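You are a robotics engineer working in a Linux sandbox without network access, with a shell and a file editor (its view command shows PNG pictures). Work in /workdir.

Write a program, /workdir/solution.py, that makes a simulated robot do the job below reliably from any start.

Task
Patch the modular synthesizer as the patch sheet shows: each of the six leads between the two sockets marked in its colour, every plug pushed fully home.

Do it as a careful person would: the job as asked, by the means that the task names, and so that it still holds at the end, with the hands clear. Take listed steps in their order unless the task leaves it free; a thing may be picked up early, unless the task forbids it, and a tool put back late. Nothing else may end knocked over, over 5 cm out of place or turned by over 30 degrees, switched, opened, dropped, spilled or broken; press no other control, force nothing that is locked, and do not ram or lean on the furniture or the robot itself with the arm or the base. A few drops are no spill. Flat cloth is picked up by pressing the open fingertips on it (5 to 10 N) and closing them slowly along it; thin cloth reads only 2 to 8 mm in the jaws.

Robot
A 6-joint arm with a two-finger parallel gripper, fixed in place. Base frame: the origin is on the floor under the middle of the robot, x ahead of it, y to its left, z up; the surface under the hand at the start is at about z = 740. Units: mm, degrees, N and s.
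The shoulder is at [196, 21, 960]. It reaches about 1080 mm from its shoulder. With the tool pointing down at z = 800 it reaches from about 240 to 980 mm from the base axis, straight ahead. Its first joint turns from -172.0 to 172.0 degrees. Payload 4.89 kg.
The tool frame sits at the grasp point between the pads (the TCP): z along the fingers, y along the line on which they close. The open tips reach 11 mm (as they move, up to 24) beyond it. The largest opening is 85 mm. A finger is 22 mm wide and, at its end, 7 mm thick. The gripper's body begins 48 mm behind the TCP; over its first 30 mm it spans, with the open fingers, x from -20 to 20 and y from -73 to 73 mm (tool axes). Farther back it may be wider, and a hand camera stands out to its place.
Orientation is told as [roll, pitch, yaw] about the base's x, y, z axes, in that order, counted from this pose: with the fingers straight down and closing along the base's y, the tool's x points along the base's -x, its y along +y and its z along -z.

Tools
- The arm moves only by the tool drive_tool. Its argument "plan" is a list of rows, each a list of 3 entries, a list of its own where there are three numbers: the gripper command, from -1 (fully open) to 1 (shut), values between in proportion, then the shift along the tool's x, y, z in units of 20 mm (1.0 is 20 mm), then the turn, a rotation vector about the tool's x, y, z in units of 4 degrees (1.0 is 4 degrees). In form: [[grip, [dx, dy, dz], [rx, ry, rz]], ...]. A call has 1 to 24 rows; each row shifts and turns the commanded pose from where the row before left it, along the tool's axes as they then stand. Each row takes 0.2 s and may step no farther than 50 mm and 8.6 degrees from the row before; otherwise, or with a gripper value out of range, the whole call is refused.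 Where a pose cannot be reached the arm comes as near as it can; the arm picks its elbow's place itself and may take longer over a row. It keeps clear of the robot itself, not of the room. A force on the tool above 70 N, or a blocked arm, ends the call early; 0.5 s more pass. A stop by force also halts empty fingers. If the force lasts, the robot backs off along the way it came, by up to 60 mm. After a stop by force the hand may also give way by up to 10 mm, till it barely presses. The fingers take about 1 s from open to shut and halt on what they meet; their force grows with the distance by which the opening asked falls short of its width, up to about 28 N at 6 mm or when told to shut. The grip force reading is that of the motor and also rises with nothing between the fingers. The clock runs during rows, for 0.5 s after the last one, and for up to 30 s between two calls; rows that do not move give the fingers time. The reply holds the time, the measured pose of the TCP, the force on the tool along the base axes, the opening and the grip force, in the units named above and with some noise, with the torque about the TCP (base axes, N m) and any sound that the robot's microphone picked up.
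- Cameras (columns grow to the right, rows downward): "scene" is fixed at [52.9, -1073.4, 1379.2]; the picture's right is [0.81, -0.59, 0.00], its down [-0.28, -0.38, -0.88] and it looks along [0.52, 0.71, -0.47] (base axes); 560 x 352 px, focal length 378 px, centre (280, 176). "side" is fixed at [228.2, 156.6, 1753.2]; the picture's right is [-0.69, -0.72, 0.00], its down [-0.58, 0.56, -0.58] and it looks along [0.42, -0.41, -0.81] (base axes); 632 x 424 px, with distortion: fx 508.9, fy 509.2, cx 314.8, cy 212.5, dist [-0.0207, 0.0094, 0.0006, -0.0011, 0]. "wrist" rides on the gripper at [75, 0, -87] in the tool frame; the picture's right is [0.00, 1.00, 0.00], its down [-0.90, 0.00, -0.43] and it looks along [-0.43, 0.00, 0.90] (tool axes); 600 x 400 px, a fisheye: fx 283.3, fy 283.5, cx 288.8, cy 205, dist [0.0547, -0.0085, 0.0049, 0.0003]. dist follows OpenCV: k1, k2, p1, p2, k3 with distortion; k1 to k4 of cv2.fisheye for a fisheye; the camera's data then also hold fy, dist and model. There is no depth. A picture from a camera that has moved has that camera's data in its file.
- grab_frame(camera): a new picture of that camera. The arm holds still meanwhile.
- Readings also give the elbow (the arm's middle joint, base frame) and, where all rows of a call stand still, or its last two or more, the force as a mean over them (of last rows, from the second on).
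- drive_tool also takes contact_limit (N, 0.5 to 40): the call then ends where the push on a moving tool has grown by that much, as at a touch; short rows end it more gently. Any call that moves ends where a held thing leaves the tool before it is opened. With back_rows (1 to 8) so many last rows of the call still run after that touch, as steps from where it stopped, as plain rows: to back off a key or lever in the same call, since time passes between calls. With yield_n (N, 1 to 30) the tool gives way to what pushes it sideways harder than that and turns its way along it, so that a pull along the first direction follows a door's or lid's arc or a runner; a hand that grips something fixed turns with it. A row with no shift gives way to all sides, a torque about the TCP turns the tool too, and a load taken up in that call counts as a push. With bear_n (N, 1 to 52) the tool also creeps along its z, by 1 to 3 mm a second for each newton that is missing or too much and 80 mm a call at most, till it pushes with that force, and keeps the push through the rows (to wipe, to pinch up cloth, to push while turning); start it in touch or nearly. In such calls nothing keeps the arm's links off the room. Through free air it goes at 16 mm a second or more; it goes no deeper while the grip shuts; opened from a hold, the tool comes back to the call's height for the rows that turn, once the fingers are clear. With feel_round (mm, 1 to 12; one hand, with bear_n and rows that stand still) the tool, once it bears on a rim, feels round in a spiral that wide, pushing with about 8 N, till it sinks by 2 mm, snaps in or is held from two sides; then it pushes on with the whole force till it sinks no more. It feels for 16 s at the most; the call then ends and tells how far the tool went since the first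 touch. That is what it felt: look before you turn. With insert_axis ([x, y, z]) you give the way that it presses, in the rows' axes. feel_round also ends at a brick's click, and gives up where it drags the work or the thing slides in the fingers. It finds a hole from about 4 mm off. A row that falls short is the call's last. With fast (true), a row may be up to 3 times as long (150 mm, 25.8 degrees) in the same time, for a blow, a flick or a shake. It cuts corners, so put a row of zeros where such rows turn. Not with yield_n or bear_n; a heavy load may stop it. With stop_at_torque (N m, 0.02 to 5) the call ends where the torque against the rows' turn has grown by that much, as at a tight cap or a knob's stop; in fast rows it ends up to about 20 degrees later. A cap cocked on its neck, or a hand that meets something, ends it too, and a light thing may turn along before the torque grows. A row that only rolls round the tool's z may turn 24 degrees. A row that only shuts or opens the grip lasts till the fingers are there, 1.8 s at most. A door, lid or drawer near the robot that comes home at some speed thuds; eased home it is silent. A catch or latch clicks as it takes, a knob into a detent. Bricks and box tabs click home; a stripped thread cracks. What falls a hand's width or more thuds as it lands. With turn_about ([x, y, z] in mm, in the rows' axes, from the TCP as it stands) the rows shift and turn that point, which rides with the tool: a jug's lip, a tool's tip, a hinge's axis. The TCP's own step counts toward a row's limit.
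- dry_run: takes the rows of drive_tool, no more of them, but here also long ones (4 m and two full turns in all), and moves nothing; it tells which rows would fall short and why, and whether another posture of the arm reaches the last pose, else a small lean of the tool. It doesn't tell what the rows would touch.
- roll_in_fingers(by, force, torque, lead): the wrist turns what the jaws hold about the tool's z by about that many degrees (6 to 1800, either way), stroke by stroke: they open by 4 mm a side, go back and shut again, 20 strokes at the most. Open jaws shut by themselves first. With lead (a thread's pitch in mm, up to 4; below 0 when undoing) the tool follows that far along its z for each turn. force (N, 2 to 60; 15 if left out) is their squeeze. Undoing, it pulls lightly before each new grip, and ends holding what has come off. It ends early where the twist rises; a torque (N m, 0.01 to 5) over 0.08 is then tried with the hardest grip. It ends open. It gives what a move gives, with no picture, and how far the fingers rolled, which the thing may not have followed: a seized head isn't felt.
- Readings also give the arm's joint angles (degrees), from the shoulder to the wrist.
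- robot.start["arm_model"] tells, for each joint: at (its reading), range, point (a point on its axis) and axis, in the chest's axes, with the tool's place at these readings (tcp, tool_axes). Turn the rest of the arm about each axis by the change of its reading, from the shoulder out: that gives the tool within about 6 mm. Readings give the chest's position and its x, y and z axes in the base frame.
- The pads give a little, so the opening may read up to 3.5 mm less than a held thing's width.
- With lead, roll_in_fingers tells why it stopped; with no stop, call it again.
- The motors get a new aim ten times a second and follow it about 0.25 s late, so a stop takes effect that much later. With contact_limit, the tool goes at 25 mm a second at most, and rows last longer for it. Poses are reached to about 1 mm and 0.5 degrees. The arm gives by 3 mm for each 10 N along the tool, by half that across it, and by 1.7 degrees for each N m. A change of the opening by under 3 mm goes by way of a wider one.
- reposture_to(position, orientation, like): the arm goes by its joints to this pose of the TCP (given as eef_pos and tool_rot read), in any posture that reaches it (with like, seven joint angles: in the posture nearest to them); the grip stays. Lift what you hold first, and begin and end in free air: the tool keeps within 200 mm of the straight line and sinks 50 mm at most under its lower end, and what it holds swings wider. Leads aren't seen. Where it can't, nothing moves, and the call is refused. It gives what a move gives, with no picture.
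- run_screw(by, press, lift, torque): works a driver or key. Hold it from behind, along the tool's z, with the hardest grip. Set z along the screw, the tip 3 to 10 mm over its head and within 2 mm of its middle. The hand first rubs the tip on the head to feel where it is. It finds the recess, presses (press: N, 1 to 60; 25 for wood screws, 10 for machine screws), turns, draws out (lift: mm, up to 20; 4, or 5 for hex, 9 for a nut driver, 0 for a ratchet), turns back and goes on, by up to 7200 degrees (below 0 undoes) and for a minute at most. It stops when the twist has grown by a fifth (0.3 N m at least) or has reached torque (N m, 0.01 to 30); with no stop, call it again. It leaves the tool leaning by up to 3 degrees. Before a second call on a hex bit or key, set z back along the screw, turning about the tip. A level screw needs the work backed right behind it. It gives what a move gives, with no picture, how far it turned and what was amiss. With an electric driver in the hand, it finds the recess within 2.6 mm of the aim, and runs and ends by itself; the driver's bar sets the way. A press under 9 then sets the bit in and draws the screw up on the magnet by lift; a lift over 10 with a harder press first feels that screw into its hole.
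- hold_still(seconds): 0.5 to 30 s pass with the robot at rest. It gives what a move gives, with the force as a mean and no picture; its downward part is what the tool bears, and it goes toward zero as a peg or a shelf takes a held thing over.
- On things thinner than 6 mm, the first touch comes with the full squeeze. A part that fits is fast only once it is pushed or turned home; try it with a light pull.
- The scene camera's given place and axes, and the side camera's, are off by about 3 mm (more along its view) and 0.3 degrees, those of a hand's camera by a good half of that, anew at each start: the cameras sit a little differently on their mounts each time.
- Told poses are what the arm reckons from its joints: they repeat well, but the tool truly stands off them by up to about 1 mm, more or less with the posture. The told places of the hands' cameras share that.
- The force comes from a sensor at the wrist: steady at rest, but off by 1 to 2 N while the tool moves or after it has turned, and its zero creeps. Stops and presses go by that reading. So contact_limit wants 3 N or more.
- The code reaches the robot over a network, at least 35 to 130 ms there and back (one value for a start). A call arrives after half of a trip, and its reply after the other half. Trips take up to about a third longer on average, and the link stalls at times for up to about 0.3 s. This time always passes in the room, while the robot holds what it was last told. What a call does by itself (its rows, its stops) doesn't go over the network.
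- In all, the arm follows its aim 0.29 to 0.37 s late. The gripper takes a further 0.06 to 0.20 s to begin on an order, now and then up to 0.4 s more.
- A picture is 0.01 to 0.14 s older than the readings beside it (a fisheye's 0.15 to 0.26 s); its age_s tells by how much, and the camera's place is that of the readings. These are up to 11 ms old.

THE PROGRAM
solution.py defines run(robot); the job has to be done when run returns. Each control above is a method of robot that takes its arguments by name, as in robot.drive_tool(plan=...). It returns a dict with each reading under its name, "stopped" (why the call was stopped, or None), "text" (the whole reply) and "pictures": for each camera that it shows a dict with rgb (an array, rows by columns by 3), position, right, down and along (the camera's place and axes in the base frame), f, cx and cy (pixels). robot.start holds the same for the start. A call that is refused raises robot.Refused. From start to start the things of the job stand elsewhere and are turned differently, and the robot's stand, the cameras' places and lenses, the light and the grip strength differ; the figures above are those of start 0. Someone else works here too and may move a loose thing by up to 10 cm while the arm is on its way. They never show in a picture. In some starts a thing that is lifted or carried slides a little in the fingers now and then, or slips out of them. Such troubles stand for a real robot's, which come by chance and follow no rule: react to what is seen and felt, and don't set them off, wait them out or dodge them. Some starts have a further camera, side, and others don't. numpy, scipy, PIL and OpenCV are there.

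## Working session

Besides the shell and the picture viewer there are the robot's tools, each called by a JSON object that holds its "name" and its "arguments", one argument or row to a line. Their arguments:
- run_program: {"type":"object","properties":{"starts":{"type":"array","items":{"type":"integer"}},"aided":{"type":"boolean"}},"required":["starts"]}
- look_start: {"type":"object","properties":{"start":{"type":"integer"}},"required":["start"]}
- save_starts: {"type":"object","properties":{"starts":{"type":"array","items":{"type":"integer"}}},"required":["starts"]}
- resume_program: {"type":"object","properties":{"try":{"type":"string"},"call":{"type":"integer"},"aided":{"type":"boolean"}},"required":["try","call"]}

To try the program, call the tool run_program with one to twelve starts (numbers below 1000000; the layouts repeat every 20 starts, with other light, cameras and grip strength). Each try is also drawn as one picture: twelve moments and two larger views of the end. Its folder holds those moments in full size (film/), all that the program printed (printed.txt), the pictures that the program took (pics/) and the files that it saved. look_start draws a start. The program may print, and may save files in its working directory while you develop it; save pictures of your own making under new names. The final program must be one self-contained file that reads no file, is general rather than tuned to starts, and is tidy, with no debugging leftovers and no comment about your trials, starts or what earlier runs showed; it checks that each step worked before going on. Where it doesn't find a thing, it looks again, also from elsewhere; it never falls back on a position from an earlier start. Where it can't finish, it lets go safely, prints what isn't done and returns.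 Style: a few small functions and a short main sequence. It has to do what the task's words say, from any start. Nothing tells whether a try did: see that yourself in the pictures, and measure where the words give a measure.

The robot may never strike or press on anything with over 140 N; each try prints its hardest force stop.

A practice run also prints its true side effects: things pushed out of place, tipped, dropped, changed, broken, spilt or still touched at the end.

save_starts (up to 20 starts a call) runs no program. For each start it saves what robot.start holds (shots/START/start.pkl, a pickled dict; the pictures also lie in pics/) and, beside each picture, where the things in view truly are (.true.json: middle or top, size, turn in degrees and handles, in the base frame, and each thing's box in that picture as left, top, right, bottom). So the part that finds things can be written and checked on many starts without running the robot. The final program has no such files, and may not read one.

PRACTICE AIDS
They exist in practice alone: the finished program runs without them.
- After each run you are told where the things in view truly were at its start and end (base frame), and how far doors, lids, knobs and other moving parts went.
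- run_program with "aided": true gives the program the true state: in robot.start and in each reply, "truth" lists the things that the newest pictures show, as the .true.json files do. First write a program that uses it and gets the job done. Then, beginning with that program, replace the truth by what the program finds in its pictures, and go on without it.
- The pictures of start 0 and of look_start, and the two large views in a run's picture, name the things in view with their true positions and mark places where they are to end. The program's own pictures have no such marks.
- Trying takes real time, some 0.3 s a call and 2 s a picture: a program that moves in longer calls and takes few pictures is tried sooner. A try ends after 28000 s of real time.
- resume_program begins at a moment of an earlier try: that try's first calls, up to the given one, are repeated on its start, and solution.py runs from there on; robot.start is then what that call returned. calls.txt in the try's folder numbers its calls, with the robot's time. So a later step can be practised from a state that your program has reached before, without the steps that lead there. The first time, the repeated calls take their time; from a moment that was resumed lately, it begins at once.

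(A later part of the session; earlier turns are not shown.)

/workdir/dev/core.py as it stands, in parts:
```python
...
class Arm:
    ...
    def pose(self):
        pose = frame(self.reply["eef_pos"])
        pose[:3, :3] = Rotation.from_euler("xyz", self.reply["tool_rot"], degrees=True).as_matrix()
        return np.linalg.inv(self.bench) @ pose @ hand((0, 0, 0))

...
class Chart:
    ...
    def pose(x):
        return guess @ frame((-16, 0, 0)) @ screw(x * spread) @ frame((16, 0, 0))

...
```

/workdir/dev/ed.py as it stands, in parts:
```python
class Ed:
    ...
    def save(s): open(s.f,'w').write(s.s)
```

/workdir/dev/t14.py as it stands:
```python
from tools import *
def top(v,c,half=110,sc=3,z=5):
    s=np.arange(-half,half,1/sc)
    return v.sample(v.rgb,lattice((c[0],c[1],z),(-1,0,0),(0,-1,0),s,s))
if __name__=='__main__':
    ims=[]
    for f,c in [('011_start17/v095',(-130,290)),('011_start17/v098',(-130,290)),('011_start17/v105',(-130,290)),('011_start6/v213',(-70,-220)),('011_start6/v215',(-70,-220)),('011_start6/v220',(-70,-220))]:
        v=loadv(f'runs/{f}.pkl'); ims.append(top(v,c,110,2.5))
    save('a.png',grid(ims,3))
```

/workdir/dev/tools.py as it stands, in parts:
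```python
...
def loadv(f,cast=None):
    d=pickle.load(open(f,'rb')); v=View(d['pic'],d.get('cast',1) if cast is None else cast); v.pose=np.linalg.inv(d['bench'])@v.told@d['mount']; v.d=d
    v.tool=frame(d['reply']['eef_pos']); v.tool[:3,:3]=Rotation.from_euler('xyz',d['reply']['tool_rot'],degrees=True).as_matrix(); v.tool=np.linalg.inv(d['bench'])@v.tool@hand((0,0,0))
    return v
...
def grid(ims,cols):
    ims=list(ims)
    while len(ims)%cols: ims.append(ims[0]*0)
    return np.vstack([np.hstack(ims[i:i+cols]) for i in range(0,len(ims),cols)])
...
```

{"name": "run_program", "arguments": {
  "starts": [6,17,0,8,10,11],
  "aided": true
}}

```text
start 6: the program ran to its end; ended at 451 s after 237 calls; force stops 0; side effects: none; picture: runs/012_start6/film.png
truly, at the start (base frame, mm): red patch lead middle [730.0, -305.0, 744.0]; red plug middle [853.0, -264.0, 746.0], turned -80.0 degrees; red plug middle [854.0, -310.0, 747.0], turned -79.0 degrees; blue patch lead middle [671.0, 60.0, 743.0]; blue plug middle [793.0, 94.0, 746.0], turned -83.0 degrees; blue plug middle [798.0, 54.0, 746.0], turned -83.0 degrees; yellow patch lead middle [898.0, 406.0, 745.0]; yellow plug middle [1017.0, 412.0, 748.0], turned 99.0 degrees; yellow plug middle [1019.0, 369.0, 746.0], turned 71.0 degrees; green patch lead middle [839.0, -310.0, 743.0]; green plug middle [944.0, -241.0, 746.0], turned -65.0 degrees; green plug middle [961.0, -278.0, 746.0], turned -67.0 degrees; white patch lead middle [909.0, 334.0, 743.0]; white plug middle [1033.0, 291.0, 746.0], turned -118.0 degrees; white plug middle [1003.0, 262.0, 746.0], turned -111.0 degrees; orange patch lead middle [772.0, -376.0, 743.0]
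truly, at the end (base frame, mm): red patch lead middle [774.0, 42.0, 833.0]; red plug middle [866.0, 99.0, 862.0], turned 91.0 degrees; red plug middle [867.0, 43.0, 862.0], turned 90.0 degrees; blue patch lead middle [769.0, 19.0, 782.0]; blue plug middle [867.0, -68.0, 788.0], turned -90.0 degrees; blue plug middle [867.0, 99.0, 825.0], turned -89.0 degrees; yellow patch lead middle [762.0, -3.0, 790.0]; yellow plug middle [867.0, -12.0, 825.0], turned 91.0 degrees; yellow plug middle [867.0, 43.0, 825.0], turned 90.0 degrees; green patch lead middle [766.0, -38.0, 829.0]; green plug middle [867.0, -69.0, 862.0], turned -90.0 degrees; green plug middle [867.0, -13.0, 862.0], turned -89.0 degrees; white patch lead middle [772.0, -53.0, 825.0]; white plug middle [867.0, -69.0, 825.0], turned -89.0 degrees; white plug middle [866.0, -124.0, 862.0], turned -90.0 degrees; orange patch lead middle [759.0, -76.0, 782.0]
All six leads are patched.

start 17: the program ran to its end; ended at 1888 s after 959 calls; force stops 0; side effects: synth was pushed out of place; picture: runs/012_start17/film.png
truly, at the start (base frame, mm): red patch lead middle [817.0, -265.0, 743.0]; red plug middle [929.0, -325.0, 746.0], turned -127.0 degrees; red plug middle [905.0, -357.0, 746.0], turned -127.0 degrees; blue patch lead middle [672.0, 71.0, 743.0]; blue plug middle [793.0, 109.0, 746.0], turned -82.0 degrees; blue plug middle [799.0, 69.0, 746.0], turned -82.0 degrees; yellow patch lead middle [790.0, 186.0, 743.0]; yellow plug middle [911.0, 149.0, 746.0], turned -116.0 degrees; yellow plug middle [893.0, 113.0, 746.0], turned -116.0 degrees; green patch lead middle [668.0, -372.0, 744.0]; green plug middle [787.0, -337.0, 746.0], turned -83.0 degrees; green plug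 middle [794.0, -362.0, 746.0], turned -79.0 degrees; white patch lead middle [655.0, 211.0, 743.0]; white plug middle [779.0, 192.0, 747.0], turned -108.0 degrees; white plug middle [767.0, 154.0, 746.0], turned -108.0 degrees; orange patch lead middle [666.0, -434.0, 743.0]
truly, at the end (base frame, mm): red patch lead middle [545.0, -419.0, 762.0]; red plug middle [660.0, -326.0, 746.0], turned -108.0 degrees; red plug middle [503.0, -593.0, 747.0], turned -61.0 degrees; blue patch lead middle [666.0, -123.0, 780.0]; blue plug middle [784.0, -126.0, 826.0], turned -134.0 degrees; blue plug middle [666.0, -247.0, 797.0], turned -135.0 degrees; yellow patch lead middle [626.0, -120.0, 842.0]; yellow plug middle [706.0, -205.0, 831.0], turned -135.0 degrees; yellow plug middle [745.0, -166.0, 828.0], turned -134.0 degrees; green patch lead middle [608.0, -144.0, 836.0]; green plug middle [668.0, -245.0, 871.0], turned -134.0 degrees; green plug middle [708.0, -205.0, 868.0], turned -134.0 degrees; white patch lead middle [565.0, -225.0, 811.0]; white plug middle [667.0, -246.0, 834.0], turned -133.0 degrees; white plug middle [628.0, -283.0, 874.0], turned 47.0 degrees; orange patch lead middle [583.0, -183.0, 785.0]
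ded pose is now the measured one)
red lead: the arm was stopped (stopped in row 12: the held thing left the tool; the commanded pose is now the measured one)
red lead: the arm was stopped (stopped in row 6: the held thing left the tool; the commanded pose is now the measured one)
red lead: the arm was stopped (stopped in row 7: the held thing left the tool; the commanded pose is now the measured one)
red lead: the arm was stopped (stopped in row 7: the held thing left the tool; the commanded pose is now the measured one)
red lead: the arm was stopped (stopped in row 13: the held thing left the tool; the commanded pose is now the measured one)
red lead: the arm was stopped (stopped in row 8: the held thing left the tool; the commanded pose is now the measured one)
red lead: the arm was stopped (stopped in row 10: the held thing left the tool; the commanded pose is now the measured one)
red lead: the arm was stopped (stopped in row 5: the held thing left the tool; the commanded pose is now the measured one)
red lead: the arm was stopped (stopped in row 5: the held thing left the tool; the commanded pose is now the measured one)
red lead: the arm was stopped (stopped in row 10: the held thing left the tool; the commanded pose is now the measured one)
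red lead: the arm was stopped (stopped in row 8: the held thing left the tool; the commanded pose is now the measured one)
red lead: the arm was stopped (stopped in row 14: the held thing left the tool; the commanded pose is now the measured one)
red lead: the arm was stopped (stopped in row 8: the held thing left the tool; the commanded pose is now the measured one)
red lead: the arm was stopped (stopped in row 11: the held thing left the tool; the commanded pose is now the measured one)
red lead: the arm was stopped (stopped in row 18: the held thing left the tool; the commanded pose is now the measured one)
red lead: the arm was stopped (stopped in row 24: the held thing left the tool; the commanded pose is now the measured one)
red lead: the arm was stopped (stopped in row 15: the held thing left the tool; the commanded pose is now the measured one)
red lead: the fingers missed the lead
red lead: the lead was not found
red lead: the lead was not found
red lead: the lead was not found
red lead: the lead was not found
red lead: the lead was not found
red lead: the lead was not found
red lead: the lead was not found
red lead: the lead was not found
Not done: some plugs are not home. Leads left to patch: ['red']

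start 0: the program ran to its end; ended at 1850 s after 914 calls; force stops 0; side effects: none; picture: runs/012_start0/film.png
truly, at the start (base frame, mm): red patch lead middle [684.0, -678.0, 743.0]; red plug middle [769.0, -584.0, 746.0], turned -51.0 degrees; red plug middle [794.0, -615.0, 746.0], turned -51.0 degrees; blue patch lead middle [565.0, -110.0, 743.0]; blue plug middle [690.0, -90.0, 746.0], turned -90.0 degrees; blue plug middle [690.0, -130.0, 746.0], turned -90.0 degrees; yellow patch lead middle [718.0, -30.0, 747.0]; yellow plug middle [832.0, 22.0, 746.0], turned -75.0 degrees; yellow plug middle [843.0, -17.0, 746.0], turned -75.0 degrees; green patch lead middle [548.0, -525.0, 743.0]; green plug middle [669.0, -492.0, 746.0], turned -84.0 degrees; green plug middle [673.0, -532.0, 746.0], turned -84.0 degrees; white patch lead middle [540.0, -4.0, 743.0]; white plug middle [666.0, -2.0, 746.0], turned -98.0 degrees; white plug middle [660.0, -42.0, 746.0], turned -98.0 degrees; orange patch lead middle [515.0, -708.0, 743.0]
truly, at the end (base frame, mm): red patch lead middle [502.0, -233.0, 827.0]; red plug middle [614.0, -258.0, 862.0], turned -87.0 degrees; red plug middle [611.0, -203.0, 862.0], turned -86.0 degrees; blue patch lead middle [528.0, -285.0, 774.0]; blue plug middle [611.0, -203.0, 825.0], turned -86.0 degrees; blue plug middle [621.0, -370.0, 788.0], turned -87.0 degrees; yellow patch lead middle [513.0, -312.0, 790.0]; yellow plug middle [614.0, -259.0, 825.0], turned -86.0 degrees; yellow plug middle [618.0, -314.0, 825.0], turned -85.0 degrees; green patch lead middle [518.0, -373.0, 842.0]; green plug middle [621.0, -370.0, 862.0], turned -87.0 degrees; green plug middle [618.0, -315.0, 862.0],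 turned -86.0 degrees; white patch lead middle [525.0, -380.0, 837.0]; white plug middle [621.0, -371.0, 825.0], turned -87.0 degrees; white plug middle [624.0, -426.0, 862.0], turned -87.0 degrees; orange patch lead middle [517.0, -391.0, 778.0]
blue lead: the fingers missed the lead
orange lead: the fingers missed the lead
yellow lead: the fingers missed the lead
yellow lead: the fingers missed the lead
green lead: the plug did not snap home
green lead: the fingers missed the lead
green lead: the fingers missed the lead
Not done: some plugs are not home. Leads left to patch: []

start 8: the program ran to its end; ended at 1002 s after 504 calls; force stops 1, the hardest at 70 N; side effects: none; picture: runs/012_start8/film.png
truly, at the start (base frame, mm): red patch lead middle [829.0, -431.0, 749.0]; red plug middle [949.0, -468.0, 746.0], turned -118.0 degrees; red plug middle [930.0, -503.0, 746.0], turned -118.0 degrees; blue patch lead middle [858.0, -34.0, 743.0]; blue plug middle [957.0, 43.0, 746.0], turned -59.0 degrees; blue plug middle [978.0, 8.0, 746.0], turned -59.0 degrees; yellow patch lead middle [686.0, 156.0, 743.0]; yellow plug middle [810.0, 179.0, 746.0], turned -88.0 degrees; yellow plug middle [811.0, 139.0, 746.0], turned -88.0 degrees; green patch lead middle [717.0, -435.0, 743.0]; green plug middle [837.0, -399.0, 746.0], turned -83.0 degrees; green plug middle [843.0, -439.0, 746.0], turned -83.0 degrees; white patch lead middle [720.0, 30.0, 743.0]; white plug middle [840.0, 71.0, 746.0], turned -80.0 degrees; white plug middle [846.0, 31.0, 746.0], turned -80.0 degrees; orange patch lead middle [668.0, -607.0, 743.0]
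truly, at the end (base frame, mm): red patch lead middle [524.0, -56.0, 757.0]; red plug middle [467.0, 7.0, 746.0], turned -2.0 degrees; red plug middle [478.0, 39.0, 746.0], turned 1.0 degrees; blue patch lead middle [658.0, -155.0, 775.0]; blue plug middle [742.0, -257.0, 788.0], turned -98.0 degrees; blue plug middle [762.0, -91.0, 825.0], turned -97.0 degrees; yellow patch lead middle [638.0, -163.0, 795.0]; yellow plug middle [748.0, -202.0, 825.0], turned -97.0 degrees; yellow plug middle [755.0, -146.0, 825.0], turned -97.0 degrees; green patch lead middle [615.0, -158.0, 805.0]; green plug middle [740.0, -257.0, 862.0], turned -98.0 degrees; green plug middle [645.0, -173.0, 752.0], turned -149.0 degrees; white patch lead middle [627.0, -262.0, 830.0]; white plug middle [742.0, -258.0, 825.0], turned -97.0 degrees; white plug middle [734.0, -313.0, 862.0], turned -97.0 degrees; orange patch lead middle [633.0, -255.0, 784.0]
green lead: the plug did not snap home
green lead: the plug sits badly in the fingers
red lead: the fingers missed the lead
red lead: the fingers missed the lead
red lead: the fingers missed the lead
red lead: the fingers missed the lead
red lead: the pin did not find its socket
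red lead: the plug sits badly in the fingers
red lead: the fingers missed the lead
red lead: the fingers missed the lead
red lead: the fingers missed the lead
Not done: the arm was stopped (stopped in row 4: the force on the tool passed its limit at 70 N (the readings are from after the stop); the commanded pose is now the measured one). Leads left to patch: ['red']

start 10: the program ran to its end; ended at 533 s after 288 calls; force stops 0; side effects: none; picture: runs/012_start10/film.png
truly, at the start (base frame, mm): red patch lead middle [743.0, -404.0, 745.0]; red plug middle [870.0, -403.0, 746.0], turned -106.0 degrees; red plug middle [859.0, -442.0, 746.0], turned -106.0 degrees; blue patch lead middle [616.0, -3.0, 743.0]; blue plug middle [742.0, 9.0, 746.0], turned -94.0 degrees; blue plug middle [740.0, -31.0, 746.0], turned -94.0 degrees; yellow patch lead middle [753.0, 118.0, 743.0]; yellow plug middle [876.0, 138.0, 746.0], turned -86.0 degrees; yellow plug middle [879.0, 98.0, 746.0], turned -86.0 degrees; green patch lead middle [639.0, -463.0, 743.0]; green plug middle [760.0, -428.0, 746.0], turned -83.0 degrees; green plug middle [765.0, -468.0, 746.0], turned -83.0 degrees; white patch lead middle [562.0, 55.0, 743.0]; white plug middle [684.0, 89.0, 746.0], turned -84.0 degrees; white plug middle [688.0, 49.0, 746.0], turned -84.0 degrees; orange patch lead middle [754.0, -536.0, 743.0]
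truly, at the end (base frame, mm): red patch lead middle [557.0, -117.0, 833.0]; red plug middle [667.0, -150.0, 862.0], turned -92.0 degrees; red plug middle [669.0, -94.0, 862.0], turned -92.0 degrees; blue patch lead middle [577.0, -171.0, 779.0]; blue plug middle [669.0, -94.0, 825.0], turned -92.0 degrees; blue plug middle [663.0, -262.0, 788.0], turned -92.0 degrees; yellow patch lead middle [557.0, -171.0, 786.0]; yellow plug middle [667.0, -150.0, 825.0], turned -92.0 degrees; yellow plug middle [665.0, -206.0, 825.0], turned -92.0 degrees; green patch lead middle [561.0, -219.0, 818.0]; green plug middle [665.0, -206.0, 862.0], turned -92.0 degrees; green plug middle [663.0, -262.0, 862.0], turned -92.0 degrees; white patch lead middle [580.0, -237.0, 834.0]; white plug middle [661.0, -318.0, 862.0], turned -92.0 degrees; white plug middle [663.0, -262.0, 825.0], turned -92.0 degrees; orange patch lead middle [556.0, -268.0, 781.0]
yellow lead: the fingers missed the lead
All six leads are patched.

start 11: the program ran to its end; ended at 483 s after 260 calls; force stops 0; side effects: none; picture: runs/012_start11/film.png
truly, at the start (base frame, mm): red patch lead middle [647.0, -494.0, 743.0]; red plug middle [770.0, -463.0, 746.0], turned -85.0 degrees; red plug middle [773.0, -502.0, 746.0], turned -85.0 degrees; blue patch lead middle [685.0, -21.0, 743.0]; blue plug middle [809.0, 3.0, 746.0], turned -88.0 degrees; blue plug middle [811.0, -37.0, 746.0], turned -88.0 degrees; yellow patch lead middle [737.0, 186.0, 743.0]; yellow plug middle [862.0, 206.0, 746.0], turned -90.0 degrees; yellow plug middle [862.0, 166.0, 746.0], turned -90.0 degrees; green patch lead middle [758.0, -384.0, 743.0]; green plug middle [882.0, -411.0, 746.0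], turned -111.0 degrees; green plug middle [865.0, -447.0, 746.0], turned -112.0 degrees; white patch lead middle [705.0, 108.0, 743.0]; white plug middle [830.0, 123.0, 746.0], turned -92.0 degrees; white plug middle [828.0, 83.0, 746.0], turned -92.0 degrees; orange patch lead middle [754.0, -540.0, 743.0]
truly, at the end (base frame, mm): red patch lead middle [599.0, -131.0, 830.0]; red plug middle [714.0, -160.0, 862.0], turned -88.0 degrees; red plug middle [712.0, -104.0, 862.0], turned -89.0 degrees; blue patch lead middle [616.0, -187.0, 781.0]; blue plug middle [717.0, -272.0, 788.0], turned -89.0 degrees; blue plug middle [712.0, -104.0, 825.0], turned -88.0 degrees; yellow patch lead middle [600.0, -194.0, 795.0]; yellow plug middle [715.0, -216.0, 825.0], turned -89.0 degrees; yellow plug middle [713.0, -160.0, 825.0], turned -88.0 degrees; green patch lead middle [603.0, -247.0, 831.0]; green plug middle [717.0, -272.0, 862.0], turned -89.0 degrees; green plug middle [715.0, -216.0, 862.0], turned -88.0 degrees; white patch lead middle [603.0, -311.0, 819.0]; white plug middle [718.0, -328.0, 862.0], turned -89.0 degrees; white plug middle [717.0, -272.0, 825.0], turned -88.0 degrees; orange patch lead middle [609.0, -282.0, 782.0]
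All six leads are patched.
```

```bash
cd /workdir; cat > dev/lg.sh <<'E'
#!/bin/bash
# lg.sh run from to
awk -F'[[ ]' -v a=${2:-0} -v b=${3:-9999} '$2>=a && $2<=b' /workdir/runs/$1/log.txt | sed -e 's/; the commanded pose[^[)]*//' -e 's/the force on the tool changed by as much as was asked/TOUCH/' -e 's/stopped in //' -e 's/\/0.0,0.0//g' -e 's/°//g' -e 's/, /,/g' -e 's/ [0-9]*s\]/]/' | cut -c1-150
E
chmod +x dev/lg.sh; dev/lg.sh 012_start17 | grep -n red | head -1;  dev/lg.sh 012_start17 | grep -A32 -m1 'aim red'; dev/lg.sh 012_start17 | grep PRINT | head -8
```

```text
152:[414] aim red from (-121,271,320)  -> None
[414] aim red from (-121,271,320)  -> None
[416] aim red from (-118,-270,318) (144,-236,-36)0.86 -> (135,-237,9) TURN
[418] aim red from (135,-289,161) (146,-236,-36)0.99 (168,-202,-36)0.91/0.0,0.1 -> (137,-237,9) TURN
[421] took 13.3 1.7 3.4
[427] aim red from (-120,-270,319) (-68,-262,-28)0.95 -> (-80,-256,-28)
[429] aim red from (-80,-256,161) (-66,-262,-28)0.97 -> (-78,-256,-28)
[432] took 12.9 0.1 1.2
[434]     ['heard: thud'] row 7: the held thing left the tool[0.2,-0.1,0.4] [-82.0,-252.0,160.0]
[434] PRINT red lead: the arm was stopped (row 7: the held thing left the tool)
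[436] aim red from (-120,-270,319) (-96,-294,-20)0.93 (82,-180,-60)0.70/0.0,0.1 -> (-109,-289,-20)
[438] aim red from (-109,-289,161) (-92,-296,-20)0.96 -> (-105,-291,-20)
[441] took 12.9 0.1 2.5
[443]     ['heard: thud'] row 6: the held thing left the tool[0.2,0.1,1.2] [-111.0,-290.0,160.0]
[443] PRINT red lead: the arm was stopped (row 6: the held thing left the tool)
[445] aim red from (-120,-270,319) (-50,-288,4)0.94 (82,-180,-60)0.71 -> (-64,-289,4)
[447] aim red from (-63,-289,161) (-50,-288,4)0.95 -> (-64,-289,4)
[450] took 12.9 0.0 3.6
[452]     ['heard: thud'] row 8: the held thing left the tool[-0.1,0.1,1.4] [-66.0,-288.0,161.0]
[452] PRINT red lead: the arm was stopped (row 8: the held thing left the tool)
[454] aim red from (-120,-270,318) (28,-268,28)0.94 (82,-180,-60)0.73 -> (16,-274,28)
[456] aim red from (16,-289,161) (32,-264,28)0.96 -> (20,-270,28)
[459] took 12.9 -0.1 3.0
[461]     ['heard: thud'] row 9: the held thing left the tool[-0.5,0.4,1.4] [14.0,-291.0,161.0]
[461] PRINT red lead: the arm was stopped (row 9: the held thing left the tool)
[463] aim red from (-121,-269,319) (-16,-284,12)0.93 (80,-180,-60)0.72 -> (-29,-287,12)
[465] aim red from (-29,-289,161) (-16,-284,12)0.96 -> (-29,-287,12)
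[468] took 12.9 0.2 0.9
[470]     ['heard: thud'] row 8: the held thing left the tool[-0.1,-0.7,-0.2] [-33.0,-289.0,161.0]
[470] PRINT red lead: the arm was stopped (row 8: the held thing left the tool)
[472] aim red from (-121,-269,319) (58,-318,24)0.91 (66,-180,-76)0.71 -> (45,-324,24)
[474] aim red from (45,-323,160) (58,-318,24)0.96 -> (45,-324,24)
[477] took 12.9 0.2 0.4
[479]     ['heard: thud'] row 14: the held thing left the tool[-0.6,-0.7,1.1] [43.0,-324.0,161.0]
[135] PRINT white lead: the fingers missed the lead
[144] PRINT white lead: the fingers missed the lead
[168] PRINT white lead: the fingers missed the lead
[177] PRINT white lead: the fingers missed the lead
[197] PRINT white lead: the fingers missed the lead
[206] PRINT white lead: the fingers missed the lead
[232] PRINT white lead: the plug sits badly in the fingers
[245] PRINT white lead: the arm was stopped (row 21: the held thing left the tool)
```

View /workdir/runs/012_start17/film.png

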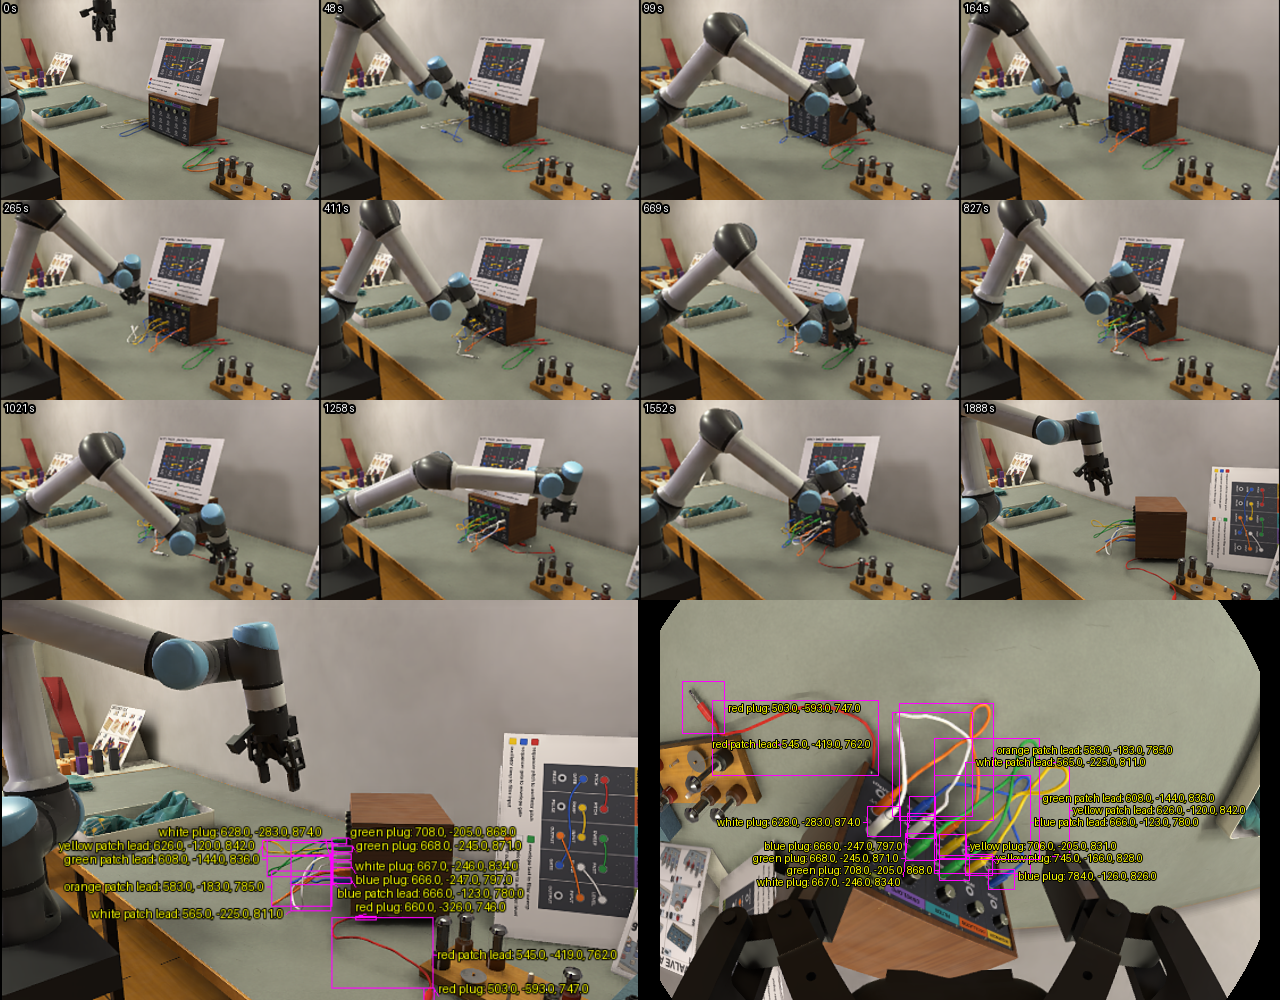

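```bash
cd /workdir; cat > dev/tv.py <<'E'
# tv.py cols px  run:call:x:y:half | run:call (raw)
from t14 import *
cols,px=int(sys.argv[1]),int(sys.argv[2]); ims=[]
for a in sys.argv[3:]:
    p=a.split(':'); v=loadv(f'/workdir/runs/{p[0].replace("_","_start")}/v{int(p[1]):03d}.pkl')
    if len(p)>2: x,y,h=map(float,p[2:]); im=cv2.resize(top(v,(x,y),h,px/2/h),(px,px))
    else: im=cv2.resize(v.rgb[:330,125:455],(px,px),interpolation=cv2.INTER_CUBIC)
    im=np.uint8(im.clip(0,255)); cv2.putText(im,a,(4,14),0,.45,(0,255,255),1); ims.append(im)
save('a.png',grid(ims,cols))
E
python3 dev/tv.py 4 400 012_17:49:30:-230:180 012_17:416:30:-230:180 012_17:418:80:-230:130 012_17:427:30:-230:180 012_17:436:30:-230:180 012_17:445:30:-230:180 012_17:463:30:-230:180 012_17:472:30:-230:180;  dev/lg.sh 012_17 2>/dev/null; dev/lg.sh 012_start17 80 250
```

```text
[82] aim yellow from (-123,270,320) (132,232,-28)0.89 -> (79,257,-28) CABLE
[84] aim yellow from (80,289,161) (134,230,-28)0.99 (152,266,-28)0.98 -> (82,258,-32) CABLE
[87] took 3.5 0.1 0.0
[93] aim yellow from (-121,269,319) (-114,206,-68)0.99 (78,290,-24)0.94 -> (-119,219,-68)
[95] aim yellow from (-119,220,161) (-112,202,-68)1.00 (84,288,-24)0.96 -> (-117,215,-68)
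[98] took 12.9 -0.1 3.1
[102] held yellow tip [-0.0,-0.0,-0.7] pitch -0.9 contrast 0.48 open 12.9 [-0.1,-0.1,-0.3]
[105]   push [0.5,0.5,-0.2] [-16.0,-0.0,3.0] : snap
[110] aim yellow from (-119,270,320) (-64,312,60)0.94/0.0,0.1 -> (-71,300,60)
[112] aim yellow from (-70,300,161) (-62,316,60)0.97/0.0,0.1 -> (-69,304,60)
[115] took 12.9 0.1 1.4
[118] held yellow tip [-0.0,-0.1,-0.2] pitch 0.2 contrast 0.49 open 12.9 [-3.1,0.1,0.0]
[121]   push [1.9,0.0,0.0] [-9.0,-2.0,-2.0] : snap
[126] aim white from (-120,270,320) (-56,218,52)0.87/0.0,0.4 -> (-96,164,48) CABLE
[128] aim white from (-96,163,160) (-52,224,52)0.97/0.0,0.4 (-40,208,36)0.79/0.0,0.3 -> (-53,204,16)
[130] aim white from (-53,210,162) (-42,208,40)0.95/0.0,0.4 (-48,228,52)0.79/0.0,0.3 -> (-60,221,32)
[132]     [] row 6: TOUCH[0.2,0.3,1.4] [-65.0,215.0,47.0]
[133] took 0.0 12.3 2.4
[135] PRINT white lead: the fingers missed the lead
[137] aim white from (-121,270,321) (-58,218,56)0.88/0.0,0.2 (-42,202,36)0.86/0.0,0.2 -> (-66,207,56)
[139] aim white from (-65,206,161) (-56,222,56)0.95/0.0,0.2 (-40,206,36)0.93/0.0,0.2 -> (-64,211,56)
[141]     [] row 6: TOUCH[-0.1,0.1,0.2] [-66.0,209.0,46.0]
[142] took 0.0 12.0 3.1
[144] PRINT white lead: the fingers missed the lead
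[146] aim white from (-120,269,321) (-58,218,56)0.85/0.0,0.1 (-40,202,32)0.82/0.0,0.1 -> (-40,202,10) TURN
[148] aim white from (-39,219,159) (-58,220,56)0.95/0.0,0.1 (-42,202,36)0.91/0.0,0.1 -> (-96,164,48) CABLE
[150] aim white from (-96,164,161) (-56,222,56)0.95/0.0,0.1 (-38,206,36)0.93/0.0,0.1 -> (-92,170,42) CABLE
[153] took 3.5 0.0 0.6
[155]     [] row 1: TOUCH[14.3,-12.0,3.6] [-295.0,248.0,63.0]
[159] aim white from (-120,270,315) (-250,276,64)0.73/0.0,0.4 -> (-236,188,-36) CABLE
[161] aim white from (-236,188,160) (-250,276,64)0.89/0.0,0.4 (-230,274,52)0.81/0.0,0.3 -> (-240,265,42)
[163] aim white from (-241,264,160) (-248,278,64)0.91/0.0,0.4 (-228,276,52)0.86/0.0,0.4 -> (-240,269,32)
[165]     [] row 5: TOUCH[-0.6,0.1,1.6] [-242.0,267.0,46.0]
[166] took 0.0 11.6 2.1
[168] PRINT white lead: the fingers missed the lead
[170] aim white from (-120,269,320) (-248,274,64)0.76/0.0,0.3 (-228,270,48)0.72/0.0,0.2 -> (-249,260,84)
[172] aim white from (-249,260,162) (-248,276,64)0.94/0.0,0.3 (-228,270,48)0.86/0.0,0.3 -> (-249,262,84)
[174]     [] row 6: TOUCH[0.6,0.0,1.8] [-250.0,259.0,45.0]
[175] took 0.0 12.1 6.3
[177] PRINT white lead: the fingers missed the lead
[179] aim white from (-119,271,319) (-232,268,52)0.79/0.0,0.3 (-252,270,64)0.78/0.0,0.3 -> (-234,184,-36) CABLE
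[181] aim white from (-234,185,159) (-250,272,64)0.93/0.0,0.4 (-230,270,52)0.92/0.0,0.3 -> (-234,184,-36) CABLE
[184] took 3.9 0.1 0.4
[190] aim white from (-121,270,320) (-70,312,20)0.79/0.0,0.2 (-92,318,28)0.79/0.0,0.3 -> (-83,307,20)
[192] aim white from (-82,307,162) (-66,314,20)0.83/0.0,0.2 (-90,320,28)0.82/0.0,0.3 -> (-79,309,20)
[194]     [] row 6: TOUCH[-0.2,-0.3,0.9] [-77.0,309.0,46.0]
[195] took 0.0 11.8 8.8
[197] PRINT white lead: the fingers missed the lead
[199] aim white from (-122,271,320) (-94,316,28)0.81/0.0,0.3 (-70,310,20)0.75/0.0,0.2 -> (-106,310,28)
[201] aim white from (-107,309,161) (-90,318,28)0.92/0.0,0.3 (-66,312,20)0.87/0.0,0.2 -> (-103,314,18)
[204] took 12.5 5.2 14.8
[206] PRINT white lead: the fingers missed the lead
[208] aim white from (-120,271,320) (-62,298,12)0.88 (-92,314,28)0.81/0.0,0.1 -> (-75,295,12)
[210] aim white from (-75,295,161) (-60,298,12)0.94 (-90,316,32)0.87/0.0,0.1 -> (-73,295,12)
[213] took 12.9 0.0 3.4
[217] held white tip [-0.0,0.3,0.1] pitch -0.1 contrast 0.36 open 12.9 [-0.2,0.5,-0.7]
[219]     [] row 4: TOUCH[-4.1,1.4,-0.2] [-68.0,-56.0,104.0]
[222] held white tip [-0.2,-0.0,4.9] pitch 5.6 contrast 0.38 open 12.9 [-1.0,-0.5,-0.6]
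[224]     [] row 3: TOUCH[-1.6,0.7,-1.2] [-66.0,-57.0,105.0]
[227] held white tip [-0.4,-0.2,6.5] pitch 7.5 contrast 0.39 open 12.9 [-1.3,0.4,-0.7]
[229]     [] row 4: TOUCH[-2.1,-0.1,-1.0] [-65.0,-56.0,107.0]
[232] held white tip [-0.9,-0.2,9.2] pitch 11.2 contrast 0.36 open 12.9 [-1.6,-0.2,0.1]
[232] PRINT white lead: the plug sits badly in the fingers
[238] aim white from (-119,271,318) (-192,-70,-56)0.77/0.1,0.3 -> (-200,-59,-56)
[240] aim white from (-200,-58,160) (-190,-70,-56)0.99/0.0,0.2 -> (-198,-59,-56)
[243] took 12.9 2.6 6.7
[245]     [] row 21: the held thing left the tool[1.0,-0.7,-0.5] [-200.0,-55.0,160.0]
[245] PRINT white lead: the arm was stopped (row 21: the held thing left the tool)
[247] aim white from (-121,-270,319) (-62,4,-72)0.86/0.0,0.2 (-166,-18,-148)0.79 -> (-166,-18,-148) TURN
[250] aim white from (-166,-18,160) (-170,-20,-152)0.97 -> (-170,-20,-152) TURN
```

View /workdir/tmp/a.png

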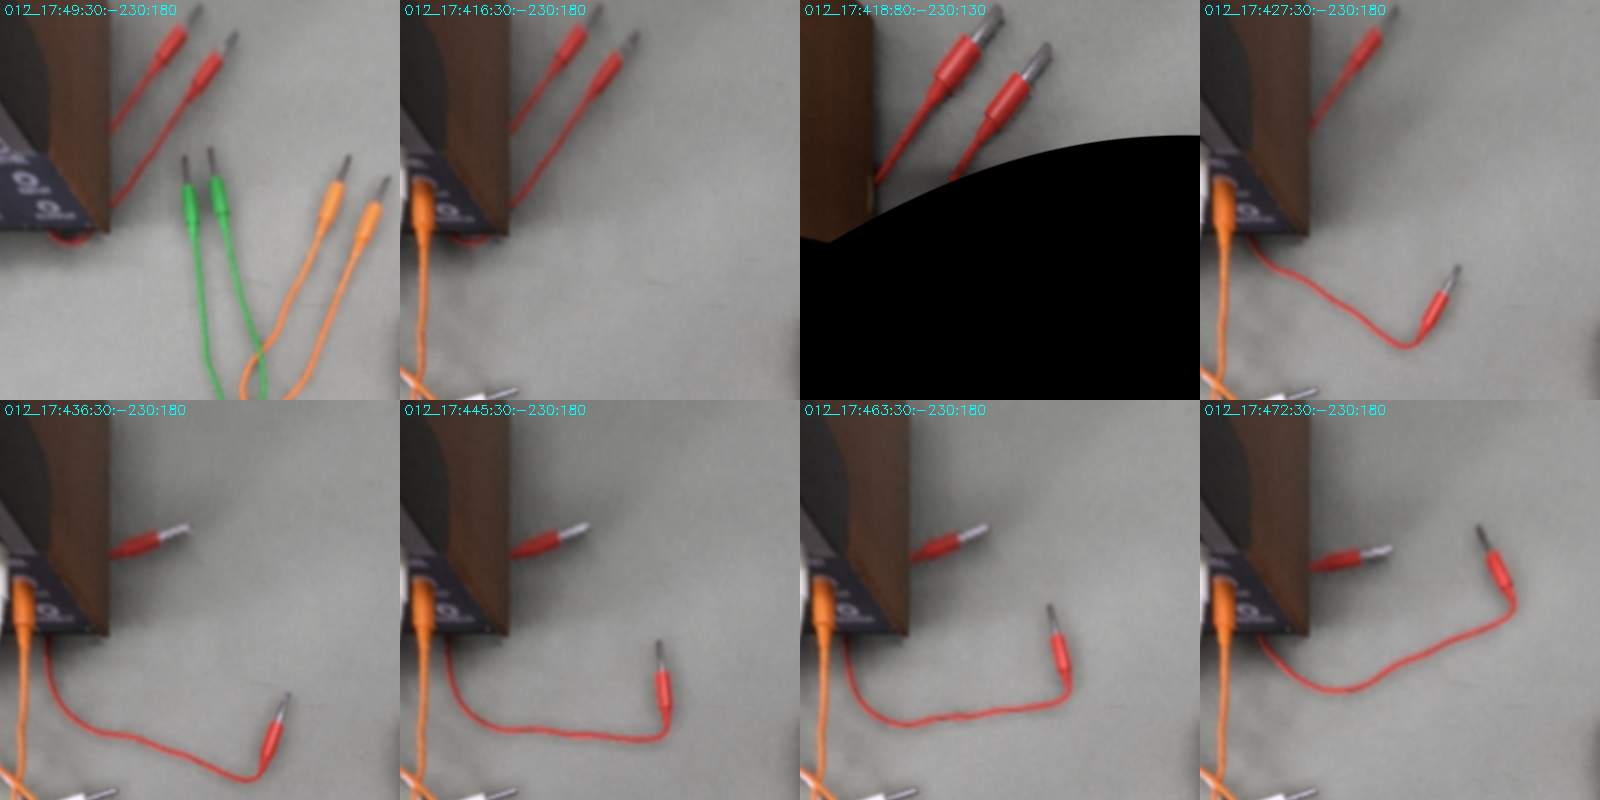

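```bash
cd /workdir; dev/lg.sh 012_start0 | grep -v "aim\|snap$" | grep -v "took 1[23].[0-9] -\?0" | head -60; echo; dev/lg.sh 012_start8 | grep -v "aim\|snap$" | grep -v "took 1[23].[0-9] -\?0" | tail -n +9 | head -70
```

```text
[18]     [] row 6: TOUCH[-1.0,-0.6,2.6] [57.0,224.0,46.0]
[19] took 13.2 4.1 2.6
[21] PRINT blue lead: the fingers missed the lead
[29]     [] row 6: TOUCH[-1.0,0.3,2.2] [57.0,226.0,46.0]
[30] took 13.2 3.3 4.5
[34] held blue tip [-0.0,0.6,-3.7] pitch -1.4 contrast 0.44 open 12.8 [0.3,1.3,0.1]
[50] held blue tip [-0.0,-0.5,-0.0] pitch -1.1 contrast 0.43 open 12.8 [2.5,0.4,-0.6]
[66] took 12.8 4.1 5.7
[68] PRINT orange lead: the fingers missed the lead
[78] took 3.2 0.1 0.8
[105] held orange tip [-0.0,-0.5,0.2] pitch 0.6 contrast 0.47 open 12.8 
[121] held orange tip [-0.0,-0.8,-0.0] pitch -0.1 contrast 0.49 open 12.8 
[140] held yellow tip [-0.0,-0.6,-0.6] pitch -1.0 contrast 0.48 open 12.8 [-0.2,0.2,0.2]
[152]     [] row 6: TOUCH[-0.9,0.9,2.5] [-95.0,291.0,46.0]
[153] took 12.8 4.2 3.7
[155] PRINT yellow lead: the fingers missed the lead
[161]     [] row 6: TOUCH[-0.2,0.0,3.4] [-92.0,290.0,46.0]
[162] took 12.8 4.3 4.9
[164] PRINT yellow lead: the fingers missed the lead
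[181]     ['heard: pop'] None [1.2,-0.6,-0.5] [-30.0,56.0,105.0]
[187] held yellow tip [-0.1,-0.7,3.0] pitch 3.5 contrast 0.50 open 12.8 [-0.3,0.8,0.4]
[203] held yellow tip [-0.0,-0.5,-0.4] pitch -0.5 contrast 0.47 open 12.8 [-0.2,0.1,0.4]
[220] held white tip [-0.0,-0.4,-0.4] pitch 0.1 contrast 0.44 open 12.8 [-1.0,-0.0,0.7]
[236] held white tip [-0.0,-0.2,-0.6] pitch -0.6 contrast 0.40 open 12.8 [0.9,0.6,-0.2]
[255] held green tip [-0.0,-0.5,-0.6] pitch -0.4 contrast 0.47 open 12.8 [-1.0,0.0,0.1]
[271] held green tip [-0.6,-1.7,8.0] pitch 9.3 contrast 0.27 open 13.2 [10.5,0.4,-0.7]
[273]     [] row 4: TOUCH[-1.7,0.2,0.9] [-64.0,2.0,144.0]
[276] held green tip [-1.0,-0.6,-4.5] pitch -11.8 contrast 0.30 open 12.8 [10.2,0.3,-2.8]
[279]   push [-3.0,-0.5,0.3] [-26.0,-1.0,1.0] 
[280]   push [-2.5,-0.6,0.3] [-29.0,0.0,-0.0] 
[281]   push [0.4,-0.9,0.1] [-25.0,-1.0,-1.0] 
[282]   push [2.8,-0.6,-0.4] [-25.0,1.0,-0.0] 
[287]   push [5.1,-0.1,-0.2] [-0.0,-1.0,0.0] 
[288]   push [6.6,0.2,-0.2] [-0.0,0.0,0.0] 
[289]   push [7.7,0.4,0.1] [-6.0,-0.0,-0.0] 
[290]   push [7.7,0.4,0.1] [-11.0,2.0,1.0] 
[299] PRINT green lead: the plug did not snap home
[314]     ['heard: pop'] None [0.5,0.4,0.1] [-28.0,-56.0,141.0]
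[320] held green tip [-0.0,-0.3,1.3] pitch 2.1 contrast 0.47 open 12.8 [-1.0,0.5,0.4]
[336] held green tip [-0.0,-0.6,-0.2] pitch -0.6 contrast 0.45 open 12.8 [0.5,0.3,-0.1]
[355] held red tip [-0.0,-0.6,-0.1] pitch -0.5 contrast 0.44 open 12.8 [0.8,0.1,-0.1]
[371] held red tip [-0.0,-0.7,1.4] pitch 1.9 contrast 0.44 open 12.8 [-0.3,0.4,0.7]
[379] unseen {4,5,6,8}
[381] unseen {8}
[383] unseen {8}
[388]     ['heard: pop'] None [0.9,-0.8,-0.5] [-30.0,-56.0,141.0]
[398]     ['heard: pop'] None [0.5,-0.4,0.2] [-30.0,-56.0,104.0]
[401]     [] row 1: TOUCH[-0.4,-0.7,1.0] [-220.0,64.0,56.0]
[413] held white tip [-0.1,0.0,-3.6] pitch -3.3 contrast 0.33 open 12.8 [-7.0,-0.2,3.1]
[416]   push [0.5,0.1,-0.8] [-15.0,3.0,-4.0] 
[417]   push [2.6,0.4,-0.9] [-15.0,2.0,-4.0] 
[418]   push [4.3,0.2,-0.6] [-14.0,4.0,-4.0] 
[432] held green tip [-0.0,-0.4,-0.2] pitch -1.8 contrast 0.41 open 12.8 [2.5,0.0,-1.1]
[440] unseen {4,5,6,8}
[442] unseen {8}
[444] unseen {8}
[449]     ['heard: pop'] None [1.1,1.0,-1.0] [-29.0,-56.0,142.0]
[459]     ['heard: pop'] None [-0.5,0.9,-1.7] [-30.0,-55.0,104.0]
[461]     ['heard: thud'] None [-0.2,-1.6,-3.5] [-90.0,-56.0,188.0]
[481]     ['heard: pop'] None [1.3,-0.2,0.0] [-30.0,-111.0,141.0]

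[162] held white tip [-0.2,1.7,-0.4] pitch 4.8 contrast 0.37 open 12.7 [-8.0,-1.5,3.7]
[165]   push [-1.1,-0.2,-2.6] [-19.0,2.0,-4.0] 
[166]   push [1.2,-0.1,-2.8] [-16.0,1.0,-6.0] 
[167]   push [3.6,-0.1,-2.8] [-16.0,1.0,-5.0] 
[168]   push [4.0,-0.1,-2.9] [-22.0,2.0,-5.0] 
[189] held green tip [-0.0,1.2,-0.7] pitch -0.7 contrast 0.41 open 12.7 [1.9,-1.9,0.1]
[205] held green tip [-0.2,-0.8,3.7] pitch 5.4 contrast 0.22 open 12.7 [16.4,-0.2,14.4]
[208]   push [-1.2,0.0,-1.8] [-21.0,1.0,-3.0] 
[209]   push [-0.0,0.0,-2.1] [-22.0,2.0,-3.0] 
[210]   push [2.0,-0.2,-2.6] [-21.0,1.0,-5.0] 
[211]   push [3.3,-0.3,-3.2] [-22.0,1.0,-6.0] 
[216]   push [3.5,-0.4,-0.3] [-5.0,-1.0,0.0] 
[217]   push [3.6,-0.3,-0.4] [-9.0,0.0,-0.0] 
[218]   push [3.9,-0.3,-0.9] [-15.0,-1.0,-0.0] 
[219]   push [4.5,-0.1,-2.0] [-21.0,1.0,0.0] 
[228] PRINT green lead: the plug did not snap home
[243]     ['heard: pop'] None [0.7,0.4,0.7] [-30.0,-57.0,142.0]
[249] held green tip [-1.1,1.4,11.6] pitch 12.3 contrast 0.43 open 12.7 [1.3,-1.5,-0.4]
[249] PRINT green lead: the plug sits badly in the fingers
[266] held green tip [-0.4,1.5,8.2] pitch 7.1 contrast 0.41 open 12.7 [2.3,-0.8,0.3]
[282] held green tip [-0.5,1.7,-4.6] pitch -8.3 contrast 0.29 open 12.7 [-1.2,-1.8,0.5]
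[294]     [] row 6: TOUCH[-0.3,0.2,1.1] [-143.0,186.0,44.0]
[295] took 0.0 13.3 3.4
[297] PRINT red lead: the fingers missed the lead
[303]     [] row 5: TOUCH[-0.1,-0.4,0.6] [-144.0,173.0,46.0]
[304] took 0.0 12.7 2.1
[306] PRINT red lead: the fingers missed the lead
[313] took 3.6 0.7 2.6
[315]     [] row 1: TOUCH[6.1,-6.1,2.1] [-292.0,253.0,60.0]
[323]     [] row 5: TOUCH[0.0,-0.1,0.6] [-278.0,272.0,44.0]
[324] took 0.0 13.0 0.8
[326] PRINT red lead: the fingers missed the lead
[332]     [] row 6: TOUCH[0.5,-0.1,0.7] [-196.0,174.0,45.0]
[333] took 3.2 0.4 0.3
[334]     ['heard: pop'] None [0.2,-0.6,-0.4] [-196.0,174.0,24.0]
[344] took 4.0 0.4 3.3
[368]     [] row 6: TOUCH[-0.1,-0.1,2.5] [-146.0,342.0,44.0]
[369] took 3.2 4.5 2.7
[380] took 3.6 0.4 2.6
[382] PRINT red lead: the fingers missed the lead
[393] held red tip [-0.4,1.7,5.4] pitch 7.8 contrast 0.44 open 12.7 [-1.6,-1.5,1.3]
[395]     [] row 3: TOUCH[-2.7,3.8,-0.6] [-56.0,111.0,145.0]
[398] held red tip [-0.2,1.6,-3.8] pitch 5.2 contrast 0.43 open 12.7 [-9.0,-1.3,14.6]
[400]     [] row 5: TOUCH[-0.8,0.4,-0.3] [-62.0,110.0,151.0]
[403] held red tip [-0.2,1.6,-3.7] pitch 5.3 contrast 0.44 open 12.7 [-9.1,-1.3,14.3]
[405]     [] row 4: TOUCH[-0.2,0.5,0.0] [-62.0,111.0,152.0]
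[408] held red tip [-0.2,1.6,-3.8] pitch 5.2 contrast 0.43 open 12.7 [-9.1,-1.5,14.3]
[410]     [] row 5: TOUCH[-0.3,0.7,-0.7] [-62.0,110.0,150.0]
[411] PRINT red lead: the pin did not find its socket
[413]     [] row 1: TOUCH[1.1,2.0,5.2] [-220.0,230.0,57.0]
[428] held red tip [-0.8,1.6,3.5] pitch 11.0 contrast 0.41 open 12.7 [-1.7,-1.2,10.1]
[430]     [] row 5: TOUCH[-1.5,1.3,-0.8] [-62.0,110.0,149.0]
[433] held red tip [-1.3,0.4,6.9] pitch 13.7 contrast 0.49 open 12.7 [-1.5,-0.4,8.2]
[433] PRINT red lead: the plug sits badly in the fingers
[435]     [] row 1: TOUCH[0.2,1.9,7.0] [-219.0,205.0,58.0]
[444] took 18.8 0.5 3.9
[446] PRINT red lead: the fingers missed the lead
[471] took 18.4 0.3 3.8
[473] PRINT red lead: the fingers missed the lead
[480] took 3.2 0.7 3.6
[493] took 19.6 0.5 4.6
[495] PRINT red lead: the fingers missed the lead
[497] unseen {0,1,2,3,4,5,6,7,8,9,12,13}
[499] unseen {0,1,2,3,4,5,6,7,8,9,12,13}
[501] unseen {0,1,2,3,4,5,6,7,8,9,12,13}
[503]     [] row 4: the force on the tool passed its limit at 70 N (the readings are from after the stop)[-0.8,-0.8,2.1] [-83.0,2.0,223.0]
[503] PRINT Not done: the arm was stopped (row 4: the force on the tool passed its limit at 70 N (the readings are from after the stop)). Leads left t
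[504] END [-303.9,-293.5,-24.1,-7.2,-19.1,-13.2,-26.1,-122.6,-24.1,-31.1] cpu 103
```

```bash
cd /workdir; dev/lg.sh 012_start8 0 295 | grep -v "held\|push" | tail -32;  dev/lg.sh 012_start0 260 270; dev/lg.sh 012_start0 402 412; python3 dev/tv.py 4 400 012_8:156 012_8:162 012_8:199 012_8:205 012_0:265 012_0:271 012_17:217 012_17:222 012_8:282 012_8:393 012_8:398 012_0:381
```

```text
[126] took 12.7 0.5 6.6
[137] aim white from (-119,270,320) (66,254,20)0.87 (62,284,8)0.86 -> (48,282,8)
[139] aim white from (49,289,161) (64,284,8)0.95 (66,254,20)0.94 -> (50,282,8)
[142] took 12.7 0.5 3.4
[154] aim white from (-120,270,320) (-172,78,108)0.76 -> (-168,65,108)
[156] aim white from (-168,64,161) (-174,82,104)0.89 -> (-171,69,104)
[159] took 12.7 0.6 1.2
[178] aim green from (-121,270,319)  -> None
[180] aim green from (-118,-270,318) (74,-224,8)0.91/0.0,0.1 (56,-186,8)0.80/0.0,0.3 -> (61,-228,18)
[182] aim green from (60,-278,160) (74,-222,8)0.96/0.0,0.1 (60,-184,8)0.92/0.0,0.2 -> (61,-226,18)
[185] took 12.7 0.5 2.2
[197] aim green from (-121,-270,320) (-68,-184,-44)0.91/0.0,0.3 -> (-79,-176,-34)
[199] aim green from (-79,-176,160) (-64,-188,-40)0.96/0.0,0.2 -> (-76,-181,-30)
[202] took 12.7 0.5 3.5
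[228] PRINT green lead: the plug did not snap home
[230] aim green from (-120,-271,319)  -> None
[232] aim green from (-121,270,320)  -> None
[234] aim green from (-160,-1,320)  -> None
[236] aim green from (-20,-330,280)  -> None
[238] aim green from (-20,330,282)  -> None
[243]     ['heard: pop'] None [0.7,0.4,0.7] [-30.0,-57.0,142.0]
[249] PRINT green lead: the plug sits badly in the fingers
[255] aim green from (-121,270,320) (-184,128,56)0.97 -> (-192,117,56)
[257] aim green from (-193,117,161) (-182,130,56)0.96/0.0,0.1 (-204,156,24)0.70/0.1,0.5 -> (-190,119,56)
[260] took 12.7 0.3 3.7
[274] aim green from (-122,270,320) (-118,208,64)0.96/0.0,0.2 -> (-124,196,64)
[276] aim green from (-124,195,161) (-116,214,60)0.97/0.0,0.2 -> (-123,202,60)
[279] took 12.7 0.3 3.4
[290] aim red from (-121,270,320) (-126,184,76)0.85/0.0,0.4 (-146,188,100)0.85/0.0,0.3 -> (-146,188,-58) TURN
[292] aim red from (-146,188,159) (-124,184,76)0.88/0.0,0.4 (-144,186,100)0.87/0.0,0.4 -> (-144,186,-58) TURN
[294]     [] row 6: TOUCH[-0.3,0.2,1.1] [-143.0,186.0,44.0]
[295] took 0.0 13.3 3.4
[263] aim green from (-121,-269,320) (-144,-162,-80)0.98 -> (-146,-148,-80)
[265] aim green from (-146,-148,162) (-144,-170,-80)0.93 -> (-146,-156,-80)
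[268] took 13.2 0.4 3.8
[405] aim white from (-120,269,321) (-180,26,84)0.81 -> (-181,12,84)
[407] aim white from (-181,12,162) (-180,38,84)0.82/0.0,0.1 -> (-181,24,84)
[410] took 12.8 0.2 4.0
```

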